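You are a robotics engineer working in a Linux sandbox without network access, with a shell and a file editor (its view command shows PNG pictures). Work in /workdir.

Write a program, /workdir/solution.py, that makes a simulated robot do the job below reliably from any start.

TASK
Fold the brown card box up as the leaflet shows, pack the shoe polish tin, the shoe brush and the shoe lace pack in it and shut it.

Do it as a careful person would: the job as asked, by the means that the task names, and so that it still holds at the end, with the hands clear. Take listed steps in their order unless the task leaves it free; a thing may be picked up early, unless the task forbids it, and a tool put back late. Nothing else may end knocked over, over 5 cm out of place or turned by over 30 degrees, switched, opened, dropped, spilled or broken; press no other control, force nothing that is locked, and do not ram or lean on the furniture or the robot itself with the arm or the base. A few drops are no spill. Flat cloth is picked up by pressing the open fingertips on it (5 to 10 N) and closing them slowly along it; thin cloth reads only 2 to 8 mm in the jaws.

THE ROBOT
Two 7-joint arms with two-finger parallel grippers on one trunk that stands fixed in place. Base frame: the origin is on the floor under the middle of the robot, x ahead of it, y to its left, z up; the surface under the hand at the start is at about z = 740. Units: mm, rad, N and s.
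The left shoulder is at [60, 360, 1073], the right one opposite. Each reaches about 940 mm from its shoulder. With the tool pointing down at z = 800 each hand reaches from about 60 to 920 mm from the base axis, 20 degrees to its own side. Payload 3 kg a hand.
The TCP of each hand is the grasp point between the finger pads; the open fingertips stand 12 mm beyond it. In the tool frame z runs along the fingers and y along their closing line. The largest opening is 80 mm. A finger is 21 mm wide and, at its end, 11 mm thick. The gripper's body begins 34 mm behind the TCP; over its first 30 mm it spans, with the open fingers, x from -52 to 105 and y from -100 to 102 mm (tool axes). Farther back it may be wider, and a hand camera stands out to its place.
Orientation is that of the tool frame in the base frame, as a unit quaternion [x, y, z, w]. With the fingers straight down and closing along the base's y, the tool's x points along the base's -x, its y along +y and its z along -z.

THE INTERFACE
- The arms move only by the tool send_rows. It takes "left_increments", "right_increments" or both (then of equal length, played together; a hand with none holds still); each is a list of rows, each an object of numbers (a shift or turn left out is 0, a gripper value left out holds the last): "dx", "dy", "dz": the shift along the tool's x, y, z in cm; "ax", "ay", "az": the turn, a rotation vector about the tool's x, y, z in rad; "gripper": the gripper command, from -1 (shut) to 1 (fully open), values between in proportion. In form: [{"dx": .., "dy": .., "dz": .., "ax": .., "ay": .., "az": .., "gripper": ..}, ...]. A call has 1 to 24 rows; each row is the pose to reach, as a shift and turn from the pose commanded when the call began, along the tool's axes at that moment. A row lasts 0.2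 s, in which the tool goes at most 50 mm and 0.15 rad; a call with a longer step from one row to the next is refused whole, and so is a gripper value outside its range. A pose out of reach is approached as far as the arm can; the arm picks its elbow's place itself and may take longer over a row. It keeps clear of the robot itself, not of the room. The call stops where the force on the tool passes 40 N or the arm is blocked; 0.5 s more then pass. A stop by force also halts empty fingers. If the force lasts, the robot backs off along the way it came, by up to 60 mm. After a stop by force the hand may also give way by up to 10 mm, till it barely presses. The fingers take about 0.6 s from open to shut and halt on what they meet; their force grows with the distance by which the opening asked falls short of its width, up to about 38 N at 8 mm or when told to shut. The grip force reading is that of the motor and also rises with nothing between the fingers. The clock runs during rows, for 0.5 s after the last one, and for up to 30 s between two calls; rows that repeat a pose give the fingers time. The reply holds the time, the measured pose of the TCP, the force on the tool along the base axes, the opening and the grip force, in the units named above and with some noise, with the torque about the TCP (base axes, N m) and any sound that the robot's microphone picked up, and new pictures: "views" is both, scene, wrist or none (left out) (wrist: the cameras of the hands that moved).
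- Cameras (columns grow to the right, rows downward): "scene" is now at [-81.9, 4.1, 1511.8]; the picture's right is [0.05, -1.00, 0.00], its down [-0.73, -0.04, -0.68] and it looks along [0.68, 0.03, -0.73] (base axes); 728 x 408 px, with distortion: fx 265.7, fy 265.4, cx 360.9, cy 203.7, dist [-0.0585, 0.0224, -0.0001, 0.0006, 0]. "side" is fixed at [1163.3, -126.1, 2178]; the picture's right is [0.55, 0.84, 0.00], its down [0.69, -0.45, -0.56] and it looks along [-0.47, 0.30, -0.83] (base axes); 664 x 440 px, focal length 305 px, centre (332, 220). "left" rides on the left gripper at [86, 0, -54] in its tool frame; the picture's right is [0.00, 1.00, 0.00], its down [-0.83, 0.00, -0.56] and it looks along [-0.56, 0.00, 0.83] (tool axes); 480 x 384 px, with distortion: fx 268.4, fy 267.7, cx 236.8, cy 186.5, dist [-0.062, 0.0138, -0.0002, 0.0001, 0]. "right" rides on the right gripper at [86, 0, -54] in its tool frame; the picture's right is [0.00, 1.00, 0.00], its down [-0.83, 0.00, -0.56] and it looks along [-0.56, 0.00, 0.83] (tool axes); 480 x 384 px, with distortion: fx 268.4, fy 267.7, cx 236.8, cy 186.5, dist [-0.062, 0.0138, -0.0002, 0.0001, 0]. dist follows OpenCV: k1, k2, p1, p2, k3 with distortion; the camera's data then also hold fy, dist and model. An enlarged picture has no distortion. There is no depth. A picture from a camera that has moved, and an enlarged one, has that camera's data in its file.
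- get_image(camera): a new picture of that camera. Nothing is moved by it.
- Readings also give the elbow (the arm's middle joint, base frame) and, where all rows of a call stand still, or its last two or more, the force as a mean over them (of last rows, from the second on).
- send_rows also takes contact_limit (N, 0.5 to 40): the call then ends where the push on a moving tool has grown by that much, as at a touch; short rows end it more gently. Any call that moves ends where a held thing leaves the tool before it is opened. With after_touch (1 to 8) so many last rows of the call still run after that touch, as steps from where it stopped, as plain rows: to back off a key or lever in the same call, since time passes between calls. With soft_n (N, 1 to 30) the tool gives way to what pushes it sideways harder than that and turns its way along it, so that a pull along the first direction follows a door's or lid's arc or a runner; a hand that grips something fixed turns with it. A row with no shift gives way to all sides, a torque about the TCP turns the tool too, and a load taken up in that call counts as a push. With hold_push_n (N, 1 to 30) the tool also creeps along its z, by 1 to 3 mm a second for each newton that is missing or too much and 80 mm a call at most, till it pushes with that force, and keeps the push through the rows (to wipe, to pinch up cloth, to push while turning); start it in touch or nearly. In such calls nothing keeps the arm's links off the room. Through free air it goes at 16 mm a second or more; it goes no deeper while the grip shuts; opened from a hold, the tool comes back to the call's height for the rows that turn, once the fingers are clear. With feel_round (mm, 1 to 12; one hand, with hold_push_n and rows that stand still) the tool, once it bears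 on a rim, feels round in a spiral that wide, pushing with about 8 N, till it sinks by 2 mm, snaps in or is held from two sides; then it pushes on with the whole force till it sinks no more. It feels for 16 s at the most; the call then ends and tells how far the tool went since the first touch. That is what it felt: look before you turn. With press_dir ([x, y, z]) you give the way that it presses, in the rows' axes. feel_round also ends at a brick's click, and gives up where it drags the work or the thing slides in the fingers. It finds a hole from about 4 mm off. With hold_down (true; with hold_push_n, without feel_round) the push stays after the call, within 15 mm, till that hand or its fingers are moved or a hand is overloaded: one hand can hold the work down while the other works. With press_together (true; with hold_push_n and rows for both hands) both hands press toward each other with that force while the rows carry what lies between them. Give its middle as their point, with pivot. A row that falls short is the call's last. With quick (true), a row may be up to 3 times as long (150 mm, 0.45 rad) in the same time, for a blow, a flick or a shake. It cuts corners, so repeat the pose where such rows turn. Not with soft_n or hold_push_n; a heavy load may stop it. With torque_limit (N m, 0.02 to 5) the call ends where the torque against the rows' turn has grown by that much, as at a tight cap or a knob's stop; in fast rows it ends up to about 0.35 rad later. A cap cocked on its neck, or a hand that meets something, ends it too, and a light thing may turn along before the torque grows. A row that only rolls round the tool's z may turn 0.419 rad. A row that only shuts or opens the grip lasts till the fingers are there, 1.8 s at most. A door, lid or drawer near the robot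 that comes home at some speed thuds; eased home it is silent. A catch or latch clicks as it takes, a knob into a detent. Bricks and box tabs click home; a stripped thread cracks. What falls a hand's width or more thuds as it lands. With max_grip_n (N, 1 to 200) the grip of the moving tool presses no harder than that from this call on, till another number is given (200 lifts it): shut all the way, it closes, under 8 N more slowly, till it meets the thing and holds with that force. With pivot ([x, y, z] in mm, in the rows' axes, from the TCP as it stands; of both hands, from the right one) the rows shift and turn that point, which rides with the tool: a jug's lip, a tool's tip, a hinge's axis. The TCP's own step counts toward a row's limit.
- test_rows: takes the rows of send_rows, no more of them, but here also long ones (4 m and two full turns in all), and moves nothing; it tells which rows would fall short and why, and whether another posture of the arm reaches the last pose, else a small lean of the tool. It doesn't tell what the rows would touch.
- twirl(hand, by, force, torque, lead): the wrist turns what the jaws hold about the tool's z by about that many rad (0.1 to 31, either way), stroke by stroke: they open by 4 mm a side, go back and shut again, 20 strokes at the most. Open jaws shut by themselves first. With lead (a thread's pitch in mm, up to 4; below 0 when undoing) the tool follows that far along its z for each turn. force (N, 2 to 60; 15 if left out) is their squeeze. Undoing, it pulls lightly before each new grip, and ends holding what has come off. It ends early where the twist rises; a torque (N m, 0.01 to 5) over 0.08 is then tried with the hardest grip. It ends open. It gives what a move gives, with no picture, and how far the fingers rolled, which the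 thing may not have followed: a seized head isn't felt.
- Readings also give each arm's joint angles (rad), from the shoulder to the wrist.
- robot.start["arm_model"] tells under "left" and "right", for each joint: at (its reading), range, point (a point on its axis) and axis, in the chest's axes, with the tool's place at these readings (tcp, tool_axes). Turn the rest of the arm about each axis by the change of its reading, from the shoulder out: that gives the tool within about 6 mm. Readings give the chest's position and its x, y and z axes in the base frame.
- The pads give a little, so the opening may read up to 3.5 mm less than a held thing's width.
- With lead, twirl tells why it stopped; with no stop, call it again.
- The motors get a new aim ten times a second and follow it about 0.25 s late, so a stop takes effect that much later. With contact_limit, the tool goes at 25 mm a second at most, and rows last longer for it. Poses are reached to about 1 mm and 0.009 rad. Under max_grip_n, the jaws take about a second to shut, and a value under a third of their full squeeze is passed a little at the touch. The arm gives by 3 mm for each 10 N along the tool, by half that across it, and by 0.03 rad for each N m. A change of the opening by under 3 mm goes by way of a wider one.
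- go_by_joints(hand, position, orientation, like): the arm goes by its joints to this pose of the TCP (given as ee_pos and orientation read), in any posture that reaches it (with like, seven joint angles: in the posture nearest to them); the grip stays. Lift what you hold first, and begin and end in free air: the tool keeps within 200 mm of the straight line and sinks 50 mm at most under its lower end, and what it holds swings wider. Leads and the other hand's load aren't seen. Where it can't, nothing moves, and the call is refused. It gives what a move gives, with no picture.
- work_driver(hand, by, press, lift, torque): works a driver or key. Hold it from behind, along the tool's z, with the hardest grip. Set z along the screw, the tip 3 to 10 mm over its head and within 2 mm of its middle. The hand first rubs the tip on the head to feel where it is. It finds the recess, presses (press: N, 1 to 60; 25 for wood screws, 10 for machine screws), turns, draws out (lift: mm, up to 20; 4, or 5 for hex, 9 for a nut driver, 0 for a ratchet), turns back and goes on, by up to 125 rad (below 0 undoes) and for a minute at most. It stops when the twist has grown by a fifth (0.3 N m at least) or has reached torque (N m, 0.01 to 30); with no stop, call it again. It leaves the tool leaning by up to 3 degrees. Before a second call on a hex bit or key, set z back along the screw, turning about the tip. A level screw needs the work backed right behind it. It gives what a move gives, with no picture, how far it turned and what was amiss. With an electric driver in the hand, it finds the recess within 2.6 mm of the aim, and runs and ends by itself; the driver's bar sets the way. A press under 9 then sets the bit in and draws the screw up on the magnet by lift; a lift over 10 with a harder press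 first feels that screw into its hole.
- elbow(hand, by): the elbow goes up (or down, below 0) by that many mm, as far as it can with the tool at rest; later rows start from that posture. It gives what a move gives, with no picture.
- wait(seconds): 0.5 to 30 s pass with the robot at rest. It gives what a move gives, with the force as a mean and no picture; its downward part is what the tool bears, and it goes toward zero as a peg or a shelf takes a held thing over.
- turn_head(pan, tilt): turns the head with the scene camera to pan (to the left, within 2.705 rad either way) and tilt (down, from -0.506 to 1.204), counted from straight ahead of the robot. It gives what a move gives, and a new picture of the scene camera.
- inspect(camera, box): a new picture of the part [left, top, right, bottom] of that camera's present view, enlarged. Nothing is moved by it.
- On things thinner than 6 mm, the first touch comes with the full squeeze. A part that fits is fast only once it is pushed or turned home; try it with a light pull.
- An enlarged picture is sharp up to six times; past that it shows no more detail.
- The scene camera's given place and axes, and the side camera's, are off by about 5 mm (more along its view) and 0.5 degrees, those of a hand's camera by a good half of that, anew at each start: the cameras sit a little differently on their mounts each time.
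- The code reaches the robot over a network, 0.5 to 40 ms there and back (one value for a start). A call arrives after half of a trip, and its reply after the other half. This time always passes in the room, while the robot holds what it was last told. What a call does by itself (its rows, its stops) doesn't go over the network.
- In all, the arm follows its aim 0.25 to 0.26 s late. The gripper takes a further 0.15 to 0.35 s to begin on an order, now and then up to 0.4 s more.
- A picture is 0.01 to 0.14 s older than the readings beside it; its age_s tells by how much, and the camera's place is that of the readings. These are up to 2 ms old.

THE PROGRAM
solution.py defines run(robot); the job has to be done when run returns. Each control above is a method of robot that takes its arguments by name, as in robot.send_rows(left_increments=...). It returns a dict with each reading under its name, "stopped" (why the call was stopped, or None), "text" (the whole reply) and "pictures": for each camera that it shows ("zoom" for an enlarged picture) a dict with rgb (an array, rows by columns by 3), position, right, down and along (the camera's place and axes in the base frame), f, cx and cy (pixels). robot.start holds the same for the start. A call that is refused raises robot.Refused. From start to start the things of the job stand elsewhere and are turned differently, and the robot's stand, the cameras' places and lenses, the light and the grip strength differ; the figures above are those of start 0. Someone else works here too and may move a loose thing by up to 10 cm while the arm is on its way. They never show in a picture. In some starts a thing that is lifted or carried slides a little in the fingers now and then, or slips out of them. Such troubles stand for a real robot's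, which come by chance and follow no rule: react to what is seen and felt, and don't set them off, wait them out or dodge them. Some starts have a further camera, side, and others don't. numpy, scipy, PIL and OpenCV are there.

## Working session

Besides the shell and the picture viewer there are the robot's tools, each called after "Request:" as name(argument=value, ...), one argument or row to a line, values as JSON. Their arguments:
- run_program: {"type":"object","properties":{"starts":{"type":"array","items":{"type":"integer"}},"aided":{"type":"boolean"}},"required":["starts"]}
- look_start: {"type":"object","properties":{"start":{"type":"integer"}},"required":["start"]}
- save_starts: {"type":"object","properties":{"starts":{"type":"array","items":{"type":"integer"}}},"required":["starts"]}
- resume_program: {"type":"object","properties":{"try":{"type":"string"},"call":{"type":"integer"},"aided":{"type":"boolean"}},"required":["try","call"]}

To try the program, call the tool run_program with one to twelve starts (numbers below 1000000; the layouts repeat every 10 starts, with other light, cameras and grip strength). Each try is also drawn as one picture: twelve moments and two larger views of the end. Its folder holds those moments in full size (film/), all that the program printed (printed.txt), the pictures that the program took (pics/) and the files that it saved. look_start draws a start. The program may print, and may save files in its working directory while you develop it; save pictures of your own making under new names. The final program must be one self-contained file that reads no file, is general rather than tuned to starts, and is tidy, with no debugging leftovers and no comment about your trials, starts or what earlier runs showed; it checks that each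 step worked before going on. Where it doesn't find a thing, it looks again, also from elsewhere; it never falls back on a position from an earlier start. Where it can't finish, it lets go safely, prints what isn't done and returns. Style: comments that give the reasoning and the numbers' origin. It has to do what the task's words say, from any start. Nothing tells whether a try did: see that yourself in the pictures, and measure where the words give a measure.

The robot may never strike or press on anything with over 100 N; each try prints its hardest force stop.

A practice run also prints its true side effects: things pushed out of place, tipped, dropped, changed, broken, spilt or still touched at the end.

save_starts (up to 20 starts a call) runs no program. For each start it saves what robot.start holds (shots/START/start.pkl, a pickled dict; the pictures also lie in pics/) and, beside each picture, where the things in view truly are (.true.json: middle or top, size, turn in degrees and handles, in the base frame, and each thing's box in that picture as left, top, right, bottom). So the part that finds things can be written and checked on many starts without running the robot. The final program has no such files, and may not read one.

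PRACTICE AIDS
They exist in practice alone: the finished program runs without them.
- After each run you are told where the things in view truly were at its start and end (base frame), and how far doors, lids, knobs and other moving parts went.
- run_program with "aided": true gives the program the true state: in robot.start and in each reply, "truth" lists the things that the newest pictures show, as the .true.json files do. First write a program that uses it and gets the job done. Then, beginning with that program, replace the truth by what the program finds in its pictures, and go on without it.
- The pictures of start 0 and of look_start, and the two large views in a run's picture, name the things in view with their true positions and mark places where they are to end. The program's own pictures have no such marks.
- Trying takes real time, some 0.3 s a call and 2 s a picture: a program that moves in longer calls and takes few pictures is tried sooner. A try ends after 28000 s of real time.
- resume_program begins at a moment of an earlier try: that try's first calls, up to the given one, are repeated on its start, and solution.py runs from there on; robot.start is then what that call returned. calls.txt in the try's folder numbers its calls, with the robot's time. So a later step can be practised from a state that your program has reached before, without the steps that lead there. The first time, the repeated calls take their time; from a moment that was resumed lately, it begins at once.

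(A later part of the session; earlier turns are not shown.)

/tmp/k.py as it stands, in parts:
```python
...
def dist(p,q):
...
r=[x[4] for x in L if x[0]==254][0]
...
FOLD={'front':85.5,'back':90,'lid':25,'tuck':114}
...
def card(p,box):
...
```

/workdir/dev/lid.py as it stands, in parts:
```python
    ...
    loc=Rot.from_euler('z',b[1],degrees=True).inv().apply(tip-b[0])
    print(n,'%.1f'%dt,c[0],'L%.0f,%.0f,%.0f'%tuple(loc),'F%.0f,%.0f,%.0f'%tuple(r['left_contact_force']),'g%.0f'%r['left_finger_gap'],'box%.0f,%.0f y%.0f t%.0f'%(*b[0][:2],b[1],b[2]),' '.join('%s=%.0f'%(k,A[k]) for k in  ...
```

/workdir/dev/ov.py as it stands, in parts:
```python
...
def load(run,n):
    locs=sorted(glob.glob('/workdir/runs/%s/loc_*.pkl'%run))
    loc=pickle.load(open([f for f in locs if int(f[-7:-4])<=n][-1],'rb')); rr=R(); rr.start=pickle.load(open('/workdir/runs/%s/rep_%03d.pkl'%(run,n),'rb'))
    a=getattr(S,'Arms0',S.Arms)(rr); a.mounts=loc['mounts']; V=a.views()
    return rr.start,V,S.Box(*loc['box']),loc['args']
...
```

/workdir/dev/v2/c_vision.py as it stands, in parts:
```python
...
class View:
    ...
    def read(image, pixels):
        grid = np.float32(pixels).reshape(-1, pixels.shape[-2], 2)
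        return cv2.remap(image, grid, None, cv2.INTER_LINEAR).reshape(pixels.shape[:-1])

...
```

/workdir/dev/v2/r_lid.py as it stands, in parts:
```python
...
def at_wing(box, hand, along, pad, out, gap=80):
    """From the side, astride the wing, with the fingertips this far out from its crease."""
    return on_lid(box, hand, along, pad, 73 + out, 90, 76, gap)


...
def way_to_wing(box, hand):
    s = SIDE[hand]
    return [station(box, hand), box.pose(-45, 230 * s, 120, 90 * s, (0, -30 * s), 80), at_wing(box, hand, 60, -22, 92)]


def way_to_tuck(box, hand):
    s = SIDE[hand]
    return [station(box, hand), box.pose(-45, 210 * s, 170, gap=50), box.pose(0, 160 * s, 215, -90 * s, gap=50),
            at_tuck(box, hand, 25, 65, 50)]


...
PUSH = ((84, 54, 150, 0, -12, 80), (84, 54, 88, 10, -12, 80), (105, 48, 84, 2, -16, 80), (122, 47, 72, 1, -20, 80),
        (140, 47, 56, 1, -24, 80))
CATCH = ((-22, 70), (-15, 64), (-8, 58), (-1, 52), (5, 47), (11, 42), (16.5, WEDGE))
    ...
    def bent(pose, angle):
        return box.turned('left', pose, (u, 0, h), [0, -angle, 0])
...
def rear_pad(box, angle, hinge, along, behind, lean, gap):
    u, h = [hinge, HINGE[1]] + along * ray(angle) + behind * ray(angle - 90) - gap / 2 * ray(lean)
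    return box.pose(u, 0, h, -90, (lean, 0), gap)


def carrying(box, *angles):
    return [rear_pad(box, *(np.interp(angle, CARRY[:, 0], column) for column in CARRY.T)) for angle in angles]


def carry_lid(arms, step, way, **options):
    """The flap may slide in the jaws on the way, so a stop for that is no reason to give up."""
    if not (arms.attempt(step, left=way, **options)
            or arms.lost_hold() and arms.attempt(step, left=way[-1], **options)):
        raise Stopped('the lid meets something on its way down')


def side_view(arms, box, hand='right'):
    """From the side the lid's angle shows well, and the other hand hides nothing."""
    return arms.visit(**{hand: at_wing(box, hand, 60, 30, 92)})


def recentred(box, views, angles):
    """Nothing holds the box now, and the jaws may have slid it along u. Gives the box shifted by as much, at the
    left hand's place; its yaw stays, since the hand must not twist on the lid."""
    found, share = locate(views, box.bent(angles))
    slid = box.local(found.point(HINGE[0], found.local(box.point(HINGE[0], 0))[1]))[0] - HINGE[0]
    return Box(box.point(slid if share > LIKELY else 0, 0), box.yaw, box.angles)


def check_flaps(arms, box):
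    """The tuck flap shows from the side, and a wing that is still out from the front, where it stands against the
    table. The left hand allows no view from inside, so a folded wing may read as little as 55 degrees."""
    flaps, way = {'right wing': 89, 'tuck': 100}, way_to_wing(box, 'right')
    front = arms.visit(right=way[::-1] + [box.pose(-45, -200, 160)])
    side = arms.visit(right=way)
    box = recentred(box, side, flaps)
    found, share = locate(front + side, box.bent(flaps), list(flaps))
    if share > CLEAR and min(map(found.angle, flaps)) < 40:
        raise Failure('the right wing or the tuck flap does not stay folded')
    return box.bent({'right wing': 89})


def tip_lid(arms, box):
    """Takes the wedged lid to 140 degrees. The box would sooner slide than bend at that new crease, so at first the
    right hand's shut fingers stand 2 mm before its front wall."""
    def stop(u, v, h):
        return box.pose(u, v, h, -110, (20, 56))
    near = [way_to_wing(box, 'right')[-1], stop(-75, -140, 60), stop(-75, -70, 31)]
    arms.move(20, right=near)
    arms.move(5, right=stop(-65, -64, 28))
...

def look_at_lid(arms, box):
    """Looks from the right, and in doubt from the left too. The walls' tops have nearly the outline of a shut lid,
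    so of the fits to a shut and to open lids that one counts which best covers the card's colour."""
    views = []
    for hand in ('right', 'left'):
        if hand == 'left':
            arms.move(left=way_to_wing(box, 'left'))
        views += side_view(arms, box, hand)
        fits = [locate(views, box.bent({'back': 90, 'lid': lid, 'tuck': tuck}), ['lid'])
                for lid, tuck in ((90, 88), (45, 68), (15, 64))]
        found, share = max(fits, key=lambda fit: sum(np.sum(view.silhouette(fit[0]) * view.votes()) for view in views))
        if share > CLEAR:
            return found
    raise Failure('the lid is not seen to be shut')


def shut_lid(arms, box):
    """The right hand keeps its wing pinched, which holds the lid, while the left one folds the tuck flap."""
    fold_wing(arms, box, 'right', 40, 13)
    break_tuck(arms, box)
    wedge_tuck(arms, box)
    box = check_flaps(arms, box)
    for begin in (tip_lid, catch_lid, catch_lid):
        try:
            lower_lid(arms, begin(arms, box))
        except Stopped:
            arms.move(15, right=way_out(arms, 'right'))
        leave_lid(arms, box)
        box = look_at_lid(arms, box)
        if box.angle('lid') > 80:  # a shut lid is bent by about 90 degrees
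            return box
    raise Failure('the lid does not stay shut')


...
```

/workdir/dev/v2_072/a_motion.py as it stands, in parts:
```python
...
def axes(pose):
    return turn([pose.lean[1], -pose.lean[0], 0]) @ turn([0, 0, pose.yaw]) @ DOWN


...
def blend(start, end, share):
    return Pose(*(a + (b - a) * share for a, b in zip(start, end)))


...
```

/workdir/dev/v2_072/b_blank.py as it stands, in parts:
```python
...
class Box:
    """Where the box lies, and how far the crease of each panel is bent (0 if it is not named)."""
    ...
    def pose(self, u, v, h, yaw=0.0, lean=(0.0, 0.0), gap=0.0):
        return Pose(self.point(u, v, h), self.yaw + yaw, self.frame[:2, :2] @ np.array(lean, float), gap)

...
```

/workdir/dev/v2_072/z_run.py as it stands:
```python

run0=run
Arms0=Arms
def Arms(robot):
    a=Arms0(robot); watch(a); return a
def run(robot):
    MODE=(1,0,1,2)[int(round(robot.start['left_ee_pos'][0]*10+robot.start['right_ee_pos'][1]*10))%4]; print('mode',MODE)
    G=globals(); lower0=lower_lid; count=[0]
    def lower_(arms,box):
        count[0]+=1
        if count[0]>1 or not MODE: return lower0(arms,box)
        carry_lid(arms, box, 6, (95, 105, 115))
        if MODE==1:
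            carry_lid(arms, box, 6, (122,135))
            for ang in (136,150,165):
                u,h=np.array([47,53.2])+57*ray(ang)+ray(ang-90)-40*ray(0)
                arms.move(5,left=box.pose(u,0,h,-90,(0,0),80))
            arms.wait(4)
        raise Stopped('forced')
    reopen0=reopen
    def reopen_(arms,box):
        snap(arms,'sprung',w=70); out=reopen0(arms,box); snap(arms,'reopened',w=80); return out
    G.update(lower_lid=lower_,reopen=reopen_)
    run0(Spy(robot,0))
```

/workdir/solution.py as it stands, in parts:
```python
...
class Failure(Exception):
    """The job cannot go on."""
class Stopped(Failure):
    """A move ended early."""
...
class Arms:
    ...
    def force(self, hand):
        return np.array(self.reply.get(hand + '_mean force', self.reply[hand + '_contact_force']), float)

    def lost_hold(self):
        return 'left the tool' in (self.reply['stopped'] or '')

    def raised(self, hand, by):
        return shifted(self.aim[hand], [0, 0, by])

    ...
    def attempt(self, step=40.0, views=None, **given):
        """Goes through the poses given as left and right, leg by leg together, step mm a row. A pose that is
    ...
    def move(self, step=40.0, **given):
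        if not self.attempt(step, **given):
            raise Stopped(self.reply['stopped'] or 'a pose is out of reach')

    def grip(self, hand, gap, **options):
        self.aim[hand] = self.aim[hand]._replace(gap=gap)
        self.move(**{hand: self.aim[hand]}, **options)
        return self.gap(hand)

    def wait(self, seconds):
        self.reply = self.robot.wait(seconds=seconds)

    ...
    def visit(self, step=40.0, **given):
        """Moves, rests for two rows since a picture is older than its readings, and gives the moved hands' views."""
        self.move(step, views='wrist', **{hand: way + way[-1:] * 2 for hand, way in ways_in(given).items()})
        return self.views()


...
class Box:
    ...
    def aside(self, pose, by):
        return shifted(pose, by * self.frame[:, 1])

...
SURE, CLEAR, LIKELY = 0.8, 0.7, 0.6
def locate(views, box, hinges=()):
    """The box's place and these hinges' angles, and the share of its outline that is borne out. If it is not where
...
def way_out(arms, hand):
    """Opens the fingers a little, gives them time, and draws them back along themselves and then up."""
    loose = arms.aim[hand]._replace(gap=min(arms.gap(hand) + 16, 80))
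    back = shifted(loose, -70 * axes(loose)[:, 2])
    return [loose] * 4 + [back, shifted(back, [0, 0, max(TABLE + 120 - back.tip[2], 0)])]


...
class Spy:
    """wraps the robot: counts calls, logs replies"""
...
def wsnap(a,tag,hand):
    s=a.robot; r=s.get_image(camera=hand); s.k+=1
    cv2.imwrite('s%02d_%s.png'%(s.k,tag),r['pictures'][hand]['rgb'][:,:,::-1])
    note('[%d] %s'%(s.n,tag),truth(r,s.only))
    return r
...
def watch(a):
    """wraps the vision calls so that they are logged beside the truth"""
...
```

View /workdir/start0/pics/000_scene.png

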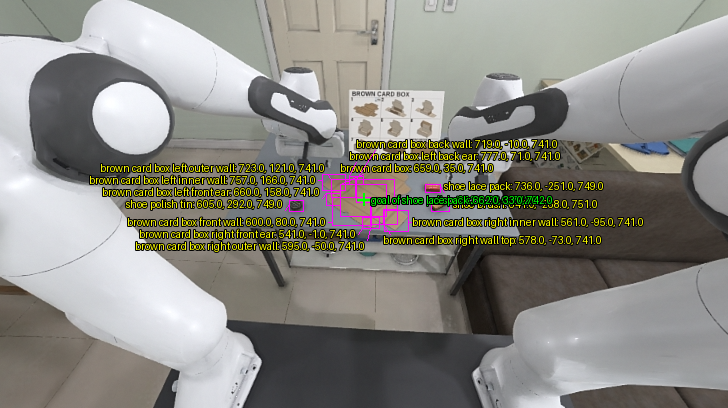

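```bash
cd /workdir; python3 - <<'E'
import json,glob
names=set()
for s in range(10):
    for f in glob.glob(f'shots/{s}/pics/*.true.json'):
        for t in json.load(open(f))['things']: names.add(t['name'])
print([n for n in names if not n.startswith('brown')])
E
python3 - <<'E'
src=open('/tmp/k.py').read().split('for X,Y,yaw')[0]
exec(src)
for lean in (84,87):
  for X,Y,yaw in ((578,30,-4),(578,-30,4),(605,30,4),(605,-30,-4)):
    box=Box([X,Y,740],yaw,FOLD); q=r['right_joint angles']
    def at(v,h): return box.pose(-5,v,h,-90,(0,lean),56)
    way=[at_wing(box,'right',60,30,92), at(-110,80),at(-79,72),at(-79,62)]
    worst=0
    for A,b in zip(way,way[1:]):
      for t in np.linspace(0,1,8):
        p=blend(A,b,t); q,e1,e2=kin.ik('right',p.tip-12*axes(p)[:,2],axes(p),q,pull=0.02); worst=max(worst,e1)
    print(lean,X,Y,q,'%.1f'%worst,'joints',kin.fk('right',q)[2][3:].round(0).tolist())
print(np.array(kin.S['arm_model']['right']['range']).T)
p=at(-79,64.5)
for lid,tuck,ang in ((0,100,84),(25,114,115),(40,118,131),(56,118,146),(70,100,160),(90,88,180)):
    print(ang,card(p,box.bent({'lid':lid,'tuck':tuck,'right wing':86})),dist(p,carrying(box,ang)[0]))
E
```

```text
['shoe brush', 'shoe lace pack', 'shoe polish tin']
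84 578 30 [-0.19  0.82  0.43  2.05  1.62  1.12  0.28] 0.0 joints [[344.0, -380.0, 1233.0], [528.0, -255.0, 909.0], [528.0, -255.0, 909.0], [560.0, -160.0, 814.0]]
84 578 -30 [-0.24  0.84  0.34  1.97  1.36  1.27  0.4 ] 0.0 joints [[346.0, -402.0, 1225.0], [559.0, -320.0, 906.0], [559.0, -320.0, 906.0], [586.0, -220.0, 814.0]]
84 605 30 [-0.17  0.92  0.41  1.84  1.4   1.18  0.45] 0.0 joints [[358.0, -379.0, 1204.0], [582.0, -261.0, 904.0], [582.0, -261.0, 904.0], [613.0, -160.0, 814.0]]
84 605 -30 [-0.26  0.83  0.37  2.    1.51  1.19  0.35] 0.0 joints [[343.0, -404.0, 1229.0], [550.0, -315.0, 907.0], [550.0, -315.0, 907.0], [587.0, -220.0, 814.0]]
87 578 30 [-0.21  0.86  0.44  2.04  1.62  1.17  0.27] 0.0 joints [[349.0, -386.0, 1223.0], [530.0, -261.0, 898.0], [530.0, -261.0, 898.0], [560.0, -160.0, 808.0]]
87 578 -30 [-0.26  0.88  0.35  1.95  1.36  1.31  0.39] 0.0 joints [[350.0, -407.0, 1216.0], [560.0, -325.0, 895.0], [560.0, -325.0, 895.0], [586.0, -221.0, 808.0]]
87 605 30 [-0.19  0.95  0.42  1.83  1.4   1.22  0.44] 0.0 joints [[362.0, -385.0, 1195.0], [583.0, -266.0, 893.0], [583.0, -266.0, 893.0], [613.0, -161.0, 808.0]]
87 605 -30 [-0.28  0.86  0.38  1.99  1.5   1.24  0.33] 0.0 joints [[347.0, -410.0, 1220.0], [551.0, -320.0, 897.0], [551.0, -320.0, 897.0], [587.0, -220.0, 808.0]]
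[[-2.86 -1.73 -2.86  0.1  -2.86 -0.58 -3.65]
 [ 2.86  1.73  2.86  3.04  2.86  3.12  2.08]]
84 ({'f0': (0, 'right outer'), 'f1': (18, 'right outer'), 'f2': (24, 'right outer')}, 16) (88, 'cam', 'block')
115 ({'f0': (0, 'right outer'), 'f1': (18, 'right outer'), 'f2': (24, 'right outer')}, 16) (75, 'f0+', 'f0+')
131 ({'f0': (0, 'right outer'), 'f1': (18, 'right outer'), 'f2': (24, 'right outer')}, 16) (70, 'f0-', 'f0-')
146 ({'f0': (0, 'right outer'), 'f1': (18, 'right outer'), 'f2': (24, 'right outer')}, 16) (56, 'f0-', 'block')
160 ({'f0': (0, 'right outer'), 'f1': (18, 'right outer'), 'f2': (24, 'right outer')}, 16) (56, 'f0-', 'block')
180 ({'f0': (0, 'right outer'), 'f1': (18, 'right outer'), 'f2': (24, 'right outer')}, 16) (47, 'f0-', 'block')
```

```bash
cd /workdir; grep -a "check_flaps" runs/07[0-4]_*/dev.txt runs/067*/dev.txt | grep -a err | sed -E "s/runs\/([0-9a-z_]*)\/dev.txt:\[[0-9]*\] t[0-9]* \['([a-z_]*):[0-9]*', '([a-z_]*):[0-9]*'\] [0-9.]*s/\1 \2/" | cut -c1-100; cat dev/v2/y_dev.py | head -70; cat dev/mk.sh dev/z_run_full.py dev/smoke_lid.py
```

```text
070_start112 check_flaps box [699.6  20.4] y15.7 q0.34 err [-42.4  20.4] 90.7 fW=86(86) bW=84(91) Li
072_start110 check_flaps box [600.1  23.4] y-2.6 q0.83 err [0.1 0.4] 0.4 fW=86(?) bW=84(84) tuck=103
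072_start111 check_flaps box [600.2 -13.8] y1.4 q0.75 err [-0.8 -0.8] 0.4 fW=86(?) bW=84(84) tuck=10
072_start113 check_flaps box [589.2  -2.1] y-2.7 q0.81 err [-0.8 -1.1] 0.3 fW=86(?) bW=84(84) tuck=1
072_start114 check_flaps box [592.2  11.4] y-0.8 q0.74 err [-0.8  0.4] 0.2 fW=86(?) bW=84(83) Lid=0(
072_start114 check_flaps box [605.5  10.2] y0.6 q0.56 err [-0.5  1.2] -0.4 fW=86(?) bW=84(90) Lid=0(
072_start114 check_flaps box [614.3  14.9] y1.9 q0.63 err [-1.7 -0.1] -0.1 fW=86(?) bW=84(91) Lid=0(
072_start115 check_flaps box [591.5  -1.8] y-4.2 q0.83 err [-0.5  0.2] -0.2 fW=86(?) bW=84(84) tuck=
072_start115 check_flaps box [608.8  65.6] y14.2 q0.54 err [-0.2  0.6] 0.2 fW=86(?) bW=84(91) Lid=0(
072_start115 check_flaps box [624.3  80.8] y3.8 q0.52 err [-0.7  0.8] -0.2 fW=86(83) bW=84(91) Lid=0
072_start116 check_flaps box [597.9   2.9] y-0.3 q0.79 err [-0.1 -0.1] 0.7 fW=86(?) bW=84(84) tuck=9
073_start116 recentred box [595.4  -3.5] y5.4 q0.38 err [ 0.4 -1.5] 2.6 fW=86(86) bW=84(0) tuck=100(
073_start116 check_flaps box [595.   -2.3] y3.5 q0.43 err [-0.  -0.3] 0.8 fW=86(86) bW=84(0) tuck=30
074_start30 recentred box [598.   25.4] y-3.6 q0.83 err [-1.  -0.6] -0.6 fW=86(?) bW=84(84) tuck=100
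074_start30 check_flaps box [598.6  25.5] y-3.1 q0.86 err [-0.4 -0.5] -0.1 fW=86(?) bW=84(84) tuck=1
074_start31 recentred box [597.1 -19.7] y-0.5 q0.86 err [ 0.1 -0.7] -0.5 fW=86(?) bW=84(83) tuck=100
074_start31 check_flaps box [597.  -17.9] y-0.2 q0.77 err [0.  1.1] -0.2 fW=86(?) bW=84(83) tuck=100
074_start32 recentred box [598.7   5. ] y-1.6 q0.87 err [-0.3 -1. ] 0.4 fW=86(?) bW=84(83) tuck=100(
074_start32 check_flaps box [598.7   5.7] y-1.4 q0.84 err [-0.3 -0.3] 0.6 fW=86(?) bW=84(83) tuck=99
074_start33 recentred box [597.   -9.9] y-2.7 q0.78 err [ 1.  -0.9] 0.3 fW=86(?) bW=84(84) tuck=100(
074_start33 check_flaps box [596.6  -8.6] y-2.8 q0.80 err [0.6 0.4] 0.2 fW=86(?) bW=84(84) tuck=101(
074_start34 recentred box [597.9  25.2] y-0.2 q0.87 err [-1.1 -0.8] -0.2 fW=86(?) bW=84(84) tuck=100
074_start34 check_flaps box [598.   25.8] y0.0 q0.87 err [-1.  -0.2] 0.0 fW=86(?) bW=84(84) tuck=100
074_start35 recentred box [596.   -8.3] y-3.5 q0.82 err [-1.  -1.3] -0.5 fW=86(?) bW=84(84) tuck=100
074_start35 check_flaps box [596.6  -8.1] y-3.0 q0.84 err [-0.4 -1.1] 0.0 fW=86(?) bW=84(84) tuck=10
074_start37 recentred box [592.8  10.5] y-2.3 q0.77 err [-0.2 -0.5] 0.7 fW=86(?) bW=84(85) tuck=100(
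074_start37 check_flaps box [592.8  11.8] y-2.1 q0.75 err [-0.2  0.8] 0.9 fW=86(?) bW=84(85) tuck=10
067_start102 check_flaps box [595.2  -0.3] y-3.1 q0.80 err [0.2 0.7] -0.1 fW=86(?) bW=84(84) tuck=10
067_start107 check_flaps box [590.5  11.6] y-2.2 q0.82 err [-0.5 -0.4] -0.2 fW=86(?) bW=84(83) tuck=
067_start112 check_flaps box [598.3   5.3] y-1.0 q0.82 err [-0.7  0.3] 0.0 fW=86(?) bW=85(84) tuck=1
067_start117 check_flaps box [599.7  16.7] y-2.9 q0.84 err [-0.3  0.7] 0.1 fW=86(?) bW=84(84) tuck=1


import pickle, time
np.set_printoptions(precision=1, suppress=True, linewidth=200)
SHORT={'left':'L','right':'R','front':'f','back':'b','wall':'W','outer':'o','inner':'i','ear':'E','top':'t','lid':'Lid','wing':'w','tuck':'tuck','flap':''}
def tdict(r):
    return {''.join(SHORT[w] for w in t['name'].split()[3:]):t for t in r.get('truth',[]) if 'now' in t}
def truth(r,only=None):
    out=['%s=%.0f'%(k,t['now']) for k,t in sorted(tdict(r).items()) if (k in only if only else abs(t['now'])>0.5)]
    for t in r.get('truth',[]):
        if t['name']=='brown card box': out.insert(0,'box%s y%.0f t%s'%([int(x) for x in t['centre']],t['yaw']+90,t['tilt']))
    return ' '.join(out)
def proj(c,P):
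    d=np.asarray(P,float)-c['position']; z=d@c['along']
    return np.array([c['f']*(d@c['right'])/z+c['cx'],c['f']*(d@c['down'])/z+c['cy']])
import sys, builtins
DEV=open('dev.txt','w',buffering=1) if __name__!='solution' else sys.stdout
def note(*a): builtins.print(*a,file=DEV)
def caller():
    f=sys._getframe(2); out=[]
    while f:
        n=f.f_code.co_name
        if n not in('attempt','move','grip','wait','visit','g','<lambda>','tours','look_','run','run0','locate_','spot_') and f.f_code.co_filename.endswith('solution.py'): out.append('%s:%d'%(n,f.f_lineno-f.f_code.co_firstlineno))
        f=f.f_back
    return out
class Spy:
    """wraps the robot: counts calls, logs replies"""
    def __init__(s,r,n0=0): s._r=r; s.start=r.start; s.Refused=r.Refused; s.n=n0; s.cams={}; s.k=0; s.only=None; s.f=open('log.pkl','wb'); s.last={}
    def __getattr__(s,name):
        f=getattr(s._r,name)
        def g(**kw):
            r=f(**kw); s.n+=1; c=caller()
            pickle.dump((s.n,name,c,kw,{k:v for k,v in r.items() if k!='pictures'}),s.f); s.f.flush()
            if any(h in r.get('pictures',{}) for h in SIDE): pickle.dump(r,open('rep_%03d.pkl'%s.n,'wb'))
            if name in('send_rows','wait'):
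                notes=[l[:200] for l in r['text'].split('\n') if l.strip() and (l.split(':')[0] not in r or 'heard' in l or 'reach' in l or 'ound' in l) and 'joints allow' not in l and 'icture' not in l]
                if notes or r['stopped']: note('   NOTE',s.n,c[:2],r['stopped'],notes)
            return r
        return g
CAM9={}
def snap(a,tag,P=(595,10,790),cam='scene',w=125):
    s=a.robot
    if cam not in s.cams: s.cams[cam]=(s.start.get('pictures',{}).get(cam) or s.get_image(camera=cam)['pictures'][cam])
    c=s.cams[cam]
    if cam=='side': w=w*0.8
    u=proj(c,P); h=w*c['rgb'].shape[0]/c['rgb'].shape[1]
    r=s.inspect(camera=cam,box=[int(u[0]-w/2),int(u[1]-h/2),int(u[0]+w/2),int(u[1]+h/2)])
    s.k+=1
    cv2.imwrite('s%02d_%s.png'%(s.k,tag),r['pictures']['zoom']['rgb'][:,:,::-1])
    note('[%d] %s'%(s.n,tag),truth(r,s.only))
    return r
def wsnap(a,tag,hand):
    s=a.robot; r=s.get_image(camera=hand); s.k+=1
    cv2.imwrite('s%02d_%s.png'%(s.k,tag),r['pictures'][hand]['rgb'][:,:,::-1])
    note('[%d] %s'%(s.n,tag),truth(r,s.only))
    return r
def show(a,h,tag='',box=None):
    p=a.measured(h,0).tip
    if box is not None: p=box.frame.T@(p-box.origin)
    note('[%d] %s'%(a.robot.n,tag),h[0].upper(),p,'F',a.force(h),'gap',a.gap(h))
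def true_box(r):
    T=tdict(r); b=[t for t in r['truth'] if t['name']=='brown card box'][0]
    yaw=b['yaw']+90
    if 'LoW' in T and 'RoW' in T:
        d=np.array(T['LoW']['pivot'])-T['RoW']['pivot']; yaw=0.5*yaw+0.5*np.degrees(np.arctan2(-d[0],d[1]))
    return Box([b['centre'][0],b['centre'][1],740.0],yaw,{k:t['now'] for k,t in T.items()})
def tlook(a,tag='look'):
    for cam in ('scene','side'):
        r=snap(a,tag,cam=cam)
        if any(t['name']=='brown card box' for t in r['truth']): return true_box(r)
#!/bin/sh
# dev build (with logging); "sh dev/mk.sh final" leaves the logging out
cd /workdir
if [ "$1" = final ]; then cat dev/v2/[a-x]_*.py > solution.py; else cat dev/v2/[a-z]_*.py > solution.py; fi
python3 -m py_compile solution.py

run0=run
Arms0=Arms
def Arms(robot):
    a=Arms0(robot); watch(a); return a
def run(robot):
    run0(Spy(robot,0))
"""runs only the lid code on the kinematic stand-in, with vision stubbed"""
import sys,os; sys.path.insert(0,'/workdir/dev'); sys.path.insert(0,'/workdir')
import fake, solution as S, numpy as np
os.makedirs('/tmp/fake',exist_ok=True); os.chdir('/tmp/fake')
F={'front':86,'back':84}
for sd in S.SIDE: F.update({sd+' outer':90,sd+' top':90,sd+' inner':90,sd+' front ear':89,sd+' back ear':89,sd+' wing':88})
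S.CLEAR=0.45; S.check_flaps=lambda a,b:(a.move(right=S.way_to_wing(b,"right")[-1]),b)[1]
for px in (2,):
    r=fake.Fake(0); box=S.Box([590,0,740],2,F); r.box=box.bent({'back':90,'lid':40,'tuck':66})
    r.start['left_ee_pos']=list(np.array(r.start['left_ee_pos'])+[0.1*px,0,0])
    S.STEPS[:]=[('lid',lambda a,b:S.shut_lid(a,box))]
    keep=S.lower_lid,S.locate,S.spot
    S.run(r); print(r.calls,r.r['time_s'])
    S.lower_lid,S.locate,S.spot=keep
```

```bash
cd /workdir; cp -r dev/v2 dev/v2_074; python3 - <<'E'
p='dev/v2/r_lid.py'; s=open(p).read()
a=s.index('def carry_lid'); b=s.index('def look_at_lid')
new='''def carry_lid(arms, step, way, **options):
    """The flap may slide in the jaws on the way. A stop for that is no reason to give up, but it slackens the hold."""
    hold = arms.aim['right']
    if not arms.attempt(step, left=way, **options):
        if not arms.lost_hold():
            raise Stopped('the lid meets something on its way down')
        arms.move(2, right=hold)
        arms.move(step, left=way[-1], **options)


def check_flaps(arms, box):
    """The tuck flap shows from the side, and a wing that is still out from the front, where it stands against the
    table. The left hand allows no view from inside, so a folded wing may read as little as 55 degrees."""
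    flaps, way = {'right wing': 89, 'tuck': 100}, way_to_wing(box, 'right')
    views = arms.visit(right=way[::-1] + [box.pose(-45, -200, 160)]) + arms.visit(right=way)
    found, share = locate(views, box.bent(flaps), list(flaps))
    if share > CLEAR and min(map(found.angle, flaps)) < 40:
        raise Failure('the right wing or the tuck flap does not stay folded')
    return (found if share > LIKELY else box).bent(flaps)


def bear_down(arms, hand, step, force):
    """Goes down step by step till the hand bears this force. Tells whether it does."""
    for _ in range(6):
        arms.move(1, **{hand: [arms.raised(hand, -step)] * 5})
        if arms.force(hand)[2] > force:
            return True
    return False


def steady(arms, box):
    """The box would sooner slide than let its lid be bent, so the right hand holds it down. All that lid and wing
    leave free is the side wall's top, 54 mm up and 75 to 82 mm out: the fingers lie level, their ends 4 mm over it."""
    def at(v, h):
        return box.pose(-5, -v, h + 10.5, -90, (0, 88), 56)
    arms.move(20, right=at(110, 70))
    for v in (78, 76):
        arms.move(8, right=[at(v + 4, 60), at(v, 60), at(v, 55.5)])
        if bear_down(arms, 'right', 1.3, 7):
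            return
    raise Stopped('the right hand gets no hold on the side wall')


def tip_lid(arms, box):
    """Takes the wedged lid to 140 degrees."""
    carry_lid(arms, 6, carrying(box, 95, 105, 115, 122, 131, 140))


def catch_lid(arms, box):
    """Takes a lid that has sprung open to 140 degrees, and wedges its flap there."""
    above, *way = (rear_pad(box, *row) for row in PUSH)
    arms.move(left=way_to_tuck(box, 'left')[:-1] + [above])
    carry_lid(arms, 8, way)
    carry_lid(arms, 10, [rear_pad(box, *PUSH[-1][:4], *jaws) for jaws in CATCH for _ in range(3)])


def lower_lid(arms, box):
    """Takes the wedged lid down from 140 degrees, presses it home with 5 N and holds it while its crease sets."""
    carry_lid(arms, 6, carrying(box, 146))
    # The flap's edge passes the wall's top at about 152 degrees. If it lands on the wall, it is not forced.
    carry_lid(arms, 4, carrying(box, 157), contact_limit=5)
    carry_lid(arms, 4, carrying(box, 160) * 4)
    arms.attempt(4, contact_limit=12, left=carrying(box, 170, 180))
    bear_down(arms, 'left', 2, 5)
    arms.wait(4)
    arms.move(4, left=arms.raised('left', 40))


def leave_lid(arms, box):
    """The left hand opens wide and rises over the reach of a lid that springs up, before it goes aside."""
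    arms.grip('left', 80)
    arms.move(12, left=rear_pad(box, *PUSH[0]))
    arms.move(left=way_to_tuck(box, 'left')[-2::-1])
    arms.move(8, right=box.aside(arms.raised('right', 20), -8))


'''
s=s[:a]+new+s[b:]
s=s.replace("        views += side_view(arms, box, hand)\n","        views += arms.visit(**{hand: at_wing(box, hand, 60, 30, 92)})\n")
s=s.replace('''            lower_lid(arms, begin(arms, box))
        except Stopped:
            arms.move(15, right=way_out(arms, 'right'))
''','''            steady(arms, box)
            begin(arms, box)
            lower_lid(arms, box)
        except Stopped:
            pass  # the look tells how far the lid has come
''')
open(p,'w').write(s)
open('dev/z_run_force.py','w').write('''
run0=run
Arms0=Arms
def Arms(robot):
    a=Arms0(robot); watch(a); return a
def run(robot):
    MODE=int(round(robot.start['left_ee_pos'][0]*10+robot.start['right_ee_pos'][1]*10))%3+1; print('mode',MODE)
    G=globals(); lower0=lower_lid; steady0=steady; count=[0]
    def steady_(arms,box):
        steady0(arms,box)
        if count[0]==0 and hasattr(arms.robot._r,'get_image') and __name__!='solution': wsnap(arms,'hold','right')
    def tip_(arms,box):
        for angles in ((95,105,115),(122,131,140)): carry_lid(arms,6,carrying(box,*angles))
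    def lower_(arms,box):
        count[0]+=1
        if count[0]>1: return lower0(arms,box)
        if MODE==2:   # jaws open too early: the flap comes down outside the wall
            arms.move(10,left=[rear_pad(box, *PUSH[-1][:4], *jaws) for jaws in CATCH[::-1]+((-24,80),) for _ in range(2)])
            arms.move(6,left=[rear_pad(box,ang,47,56,1,-24,80) for ang in (150,165)]); arms.wait(3)
        if MODE==3:   # stop at the wall's top
            carry_lid(arms, 6, carrying(box, 146,151))
        raise Stopped('forced')
    G.update(lower_lid=lower_,steady=steady_,tip_lid=tip_)
    run0(Spy(robot,0))
''')
p='dev/lid.py'; s=open(p).read()
s=s.replace("    print(n,'%.1f'%dt,c[0],","    rt=np.array(r['right_ee_pos'])+12*Rot.from_quat(r['right_orientation']).as_matrix()[:,2]; rl=Rot.from_euler('z',b[1],degrees=True).inv().apply(rt-b[0])\n    R=('R%.0f,%.1f,%.1f'%tuple(rl)+' F%.0f,%.0f,%.0f'%tuple(r['right_contact_force'])) if abs(rl[1])<90 else ''\n    print(n,'%.1f'%dt,c[0],R,")
s=s.replace("('bW','Lid','tuck','LLidw','RLidw')","('bW','Lid','tuck')")
open(p,'w').write(s)
E
cp dev/z_run_force.py dev/v2/z_run.py; sh dev/mk.sh; grep -n "side_view\|recentred" solution.py; python3 dev/smoke_lid.py 2>&1 | tail -8 | cut -c1-200; python3 dev/lg.py 074_start30 260 261 RWt,things | head; python3 - <<'E'
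import sys; sys.path.insert(0,'/workdir/dev')
from lg import *
for run in ('074_start30','074_start33','074_start37'):
  L=load(run)
  for n,name,c,kw,r in L:
    if c and c[0].startswith('check_flaps') and 'truth' in r:
        for t in r['truth']:
            if 'wall top' in t['name']: print({k:t[k] for k in t if k in('name','centre','size','foot_top_z','pivot','now')})
        break
E
```

```text
[56] t104 ['look_at_lid:8', 'shut_lid:14'] 2.3s box [590.5  -0.3] y1.9 q0.58 fW=86(?) bW=90(?) Lid=40(?) tuck=88(?) LfE=89(?) LbE=89(?) LoW=90(?) LWt=90(?) LiW=90(?) LLidw=88(?) RfE=89(?) RbE=89(?) Ro
[56] t104 ['look_at_lid:8', 'shut_lid:14'] 1.7s box [590.5  -0.3] y1.9 q0.63 fW=86(?) bW=90(?) Lid=40(?) tuck=68(?) LfE=89(?) LbE=89(?) LoW=90(?) LWt=90(?) LiW=90(?) LLidw=88(?) RfE=89(?) RbE=89(?) Ro
[56] t104 ['look_at_lid:8', 'shut_lid:14'] 1.5s box [590.5  -0.3] y1.9 q0.63 fW=86(?) bW=90(?) Lid=40(?) tuck=64(?) LfE=89(?) LbE=89(?) LoW=90(?) LWt=90(?) LiW=90(?) LLidw=88(?) RfE=89(?) RbE=89(?) Ro
[76] t141 ['look_at_lid:8', 'shut_lid:14'] 2.4s box [590.6  -0.4] y1.9 q0.59 fW=86(?) bW=90(?) Lid=40(?) tuck=88(?) LfE=89(?) LbE=89(?) LoW=90(?) LWt=90(?) LiW=90(?) LLidw=88(?) RfE=89(?) RbE=89(?) Ro
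[76] t141 ['look_at_lid:8', 'shut_lid:14'] 1.7s box [590.6  -0.4] y1.9 q0.64 fW=86(?) bW=90(?) Lid=40(?) tuck=68(?) LfE=89(?) LbE=89(?) LoW=90(?) LWt=90(?) LiW=90(?) LLidw=88(?) RfE=89(?) RbE=89(?) Ro
[76] t141 ['look_at_lid:8', 'shut_lid:14'] 1.5s box [590.6  -0.4] y1.9 q0.64 fW=86(?) bW=90(?) Lid=40(?) tuck=64(?) LfE=89(?) LbE=89(?) LoW=90(?) LWt=90(?) LiW=90(?) LLidw=88(?) RfE=89(?) RbE=89(?) Ro
Stopped: the lid does not stay shut. Not done: lid.
78 146.00000000000009
260 tip_lid:9 R126,-165,106 g80 | box597,25 y-2 RWt=87 pol[ 1. 35. 11.]/-121 bru[  6. -45.  13.]/179 lac[-3. -9. 11.]/180
261 carry_lid:2 L-14,-3,85 g37 | box598,26 y-1 RWt=87 pol[ 0. 35. 11.]/-121 bru[  5. -46.  13.]/178 lac[ -3. -10.  11.]/180
{'name': 'brown card box right wall top', 'centre': [594.0, -53.0, 793.0], 'pivot': [594.0, -55.0, 793.0], 'now': 86.8}
{'name': 'brown card box left wall top', 'centre': [604.0, 105.0, 793.0], 'pivot': [604.0, 107.0, 793.0], 'now': 89.3}
{'name': 'brown card box left wall top', 'centre': [600.0, 70.0, 793.0], 'pivot': [600.0, 73.0, 793.0], 'now': 88.6}
{'name': 'brown card box right wall top', 'centre': [592.0, -87.0, 793.0], 'pivot': [592.0, -90.0, 793.0], 'now': 87.7}
{'name': 'brown card box left wall top', 'centre': [597.0, 90.0, 793.0], 'pivot': [597.0, 92.0, 793.0], 'now': 89.5}
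{'name': 'brown card box right wall top', 'centre': [589.0, -68.0, 793.0], 'pivot': [589.0, -70.0, 793.0], 'now': 86.9}
```

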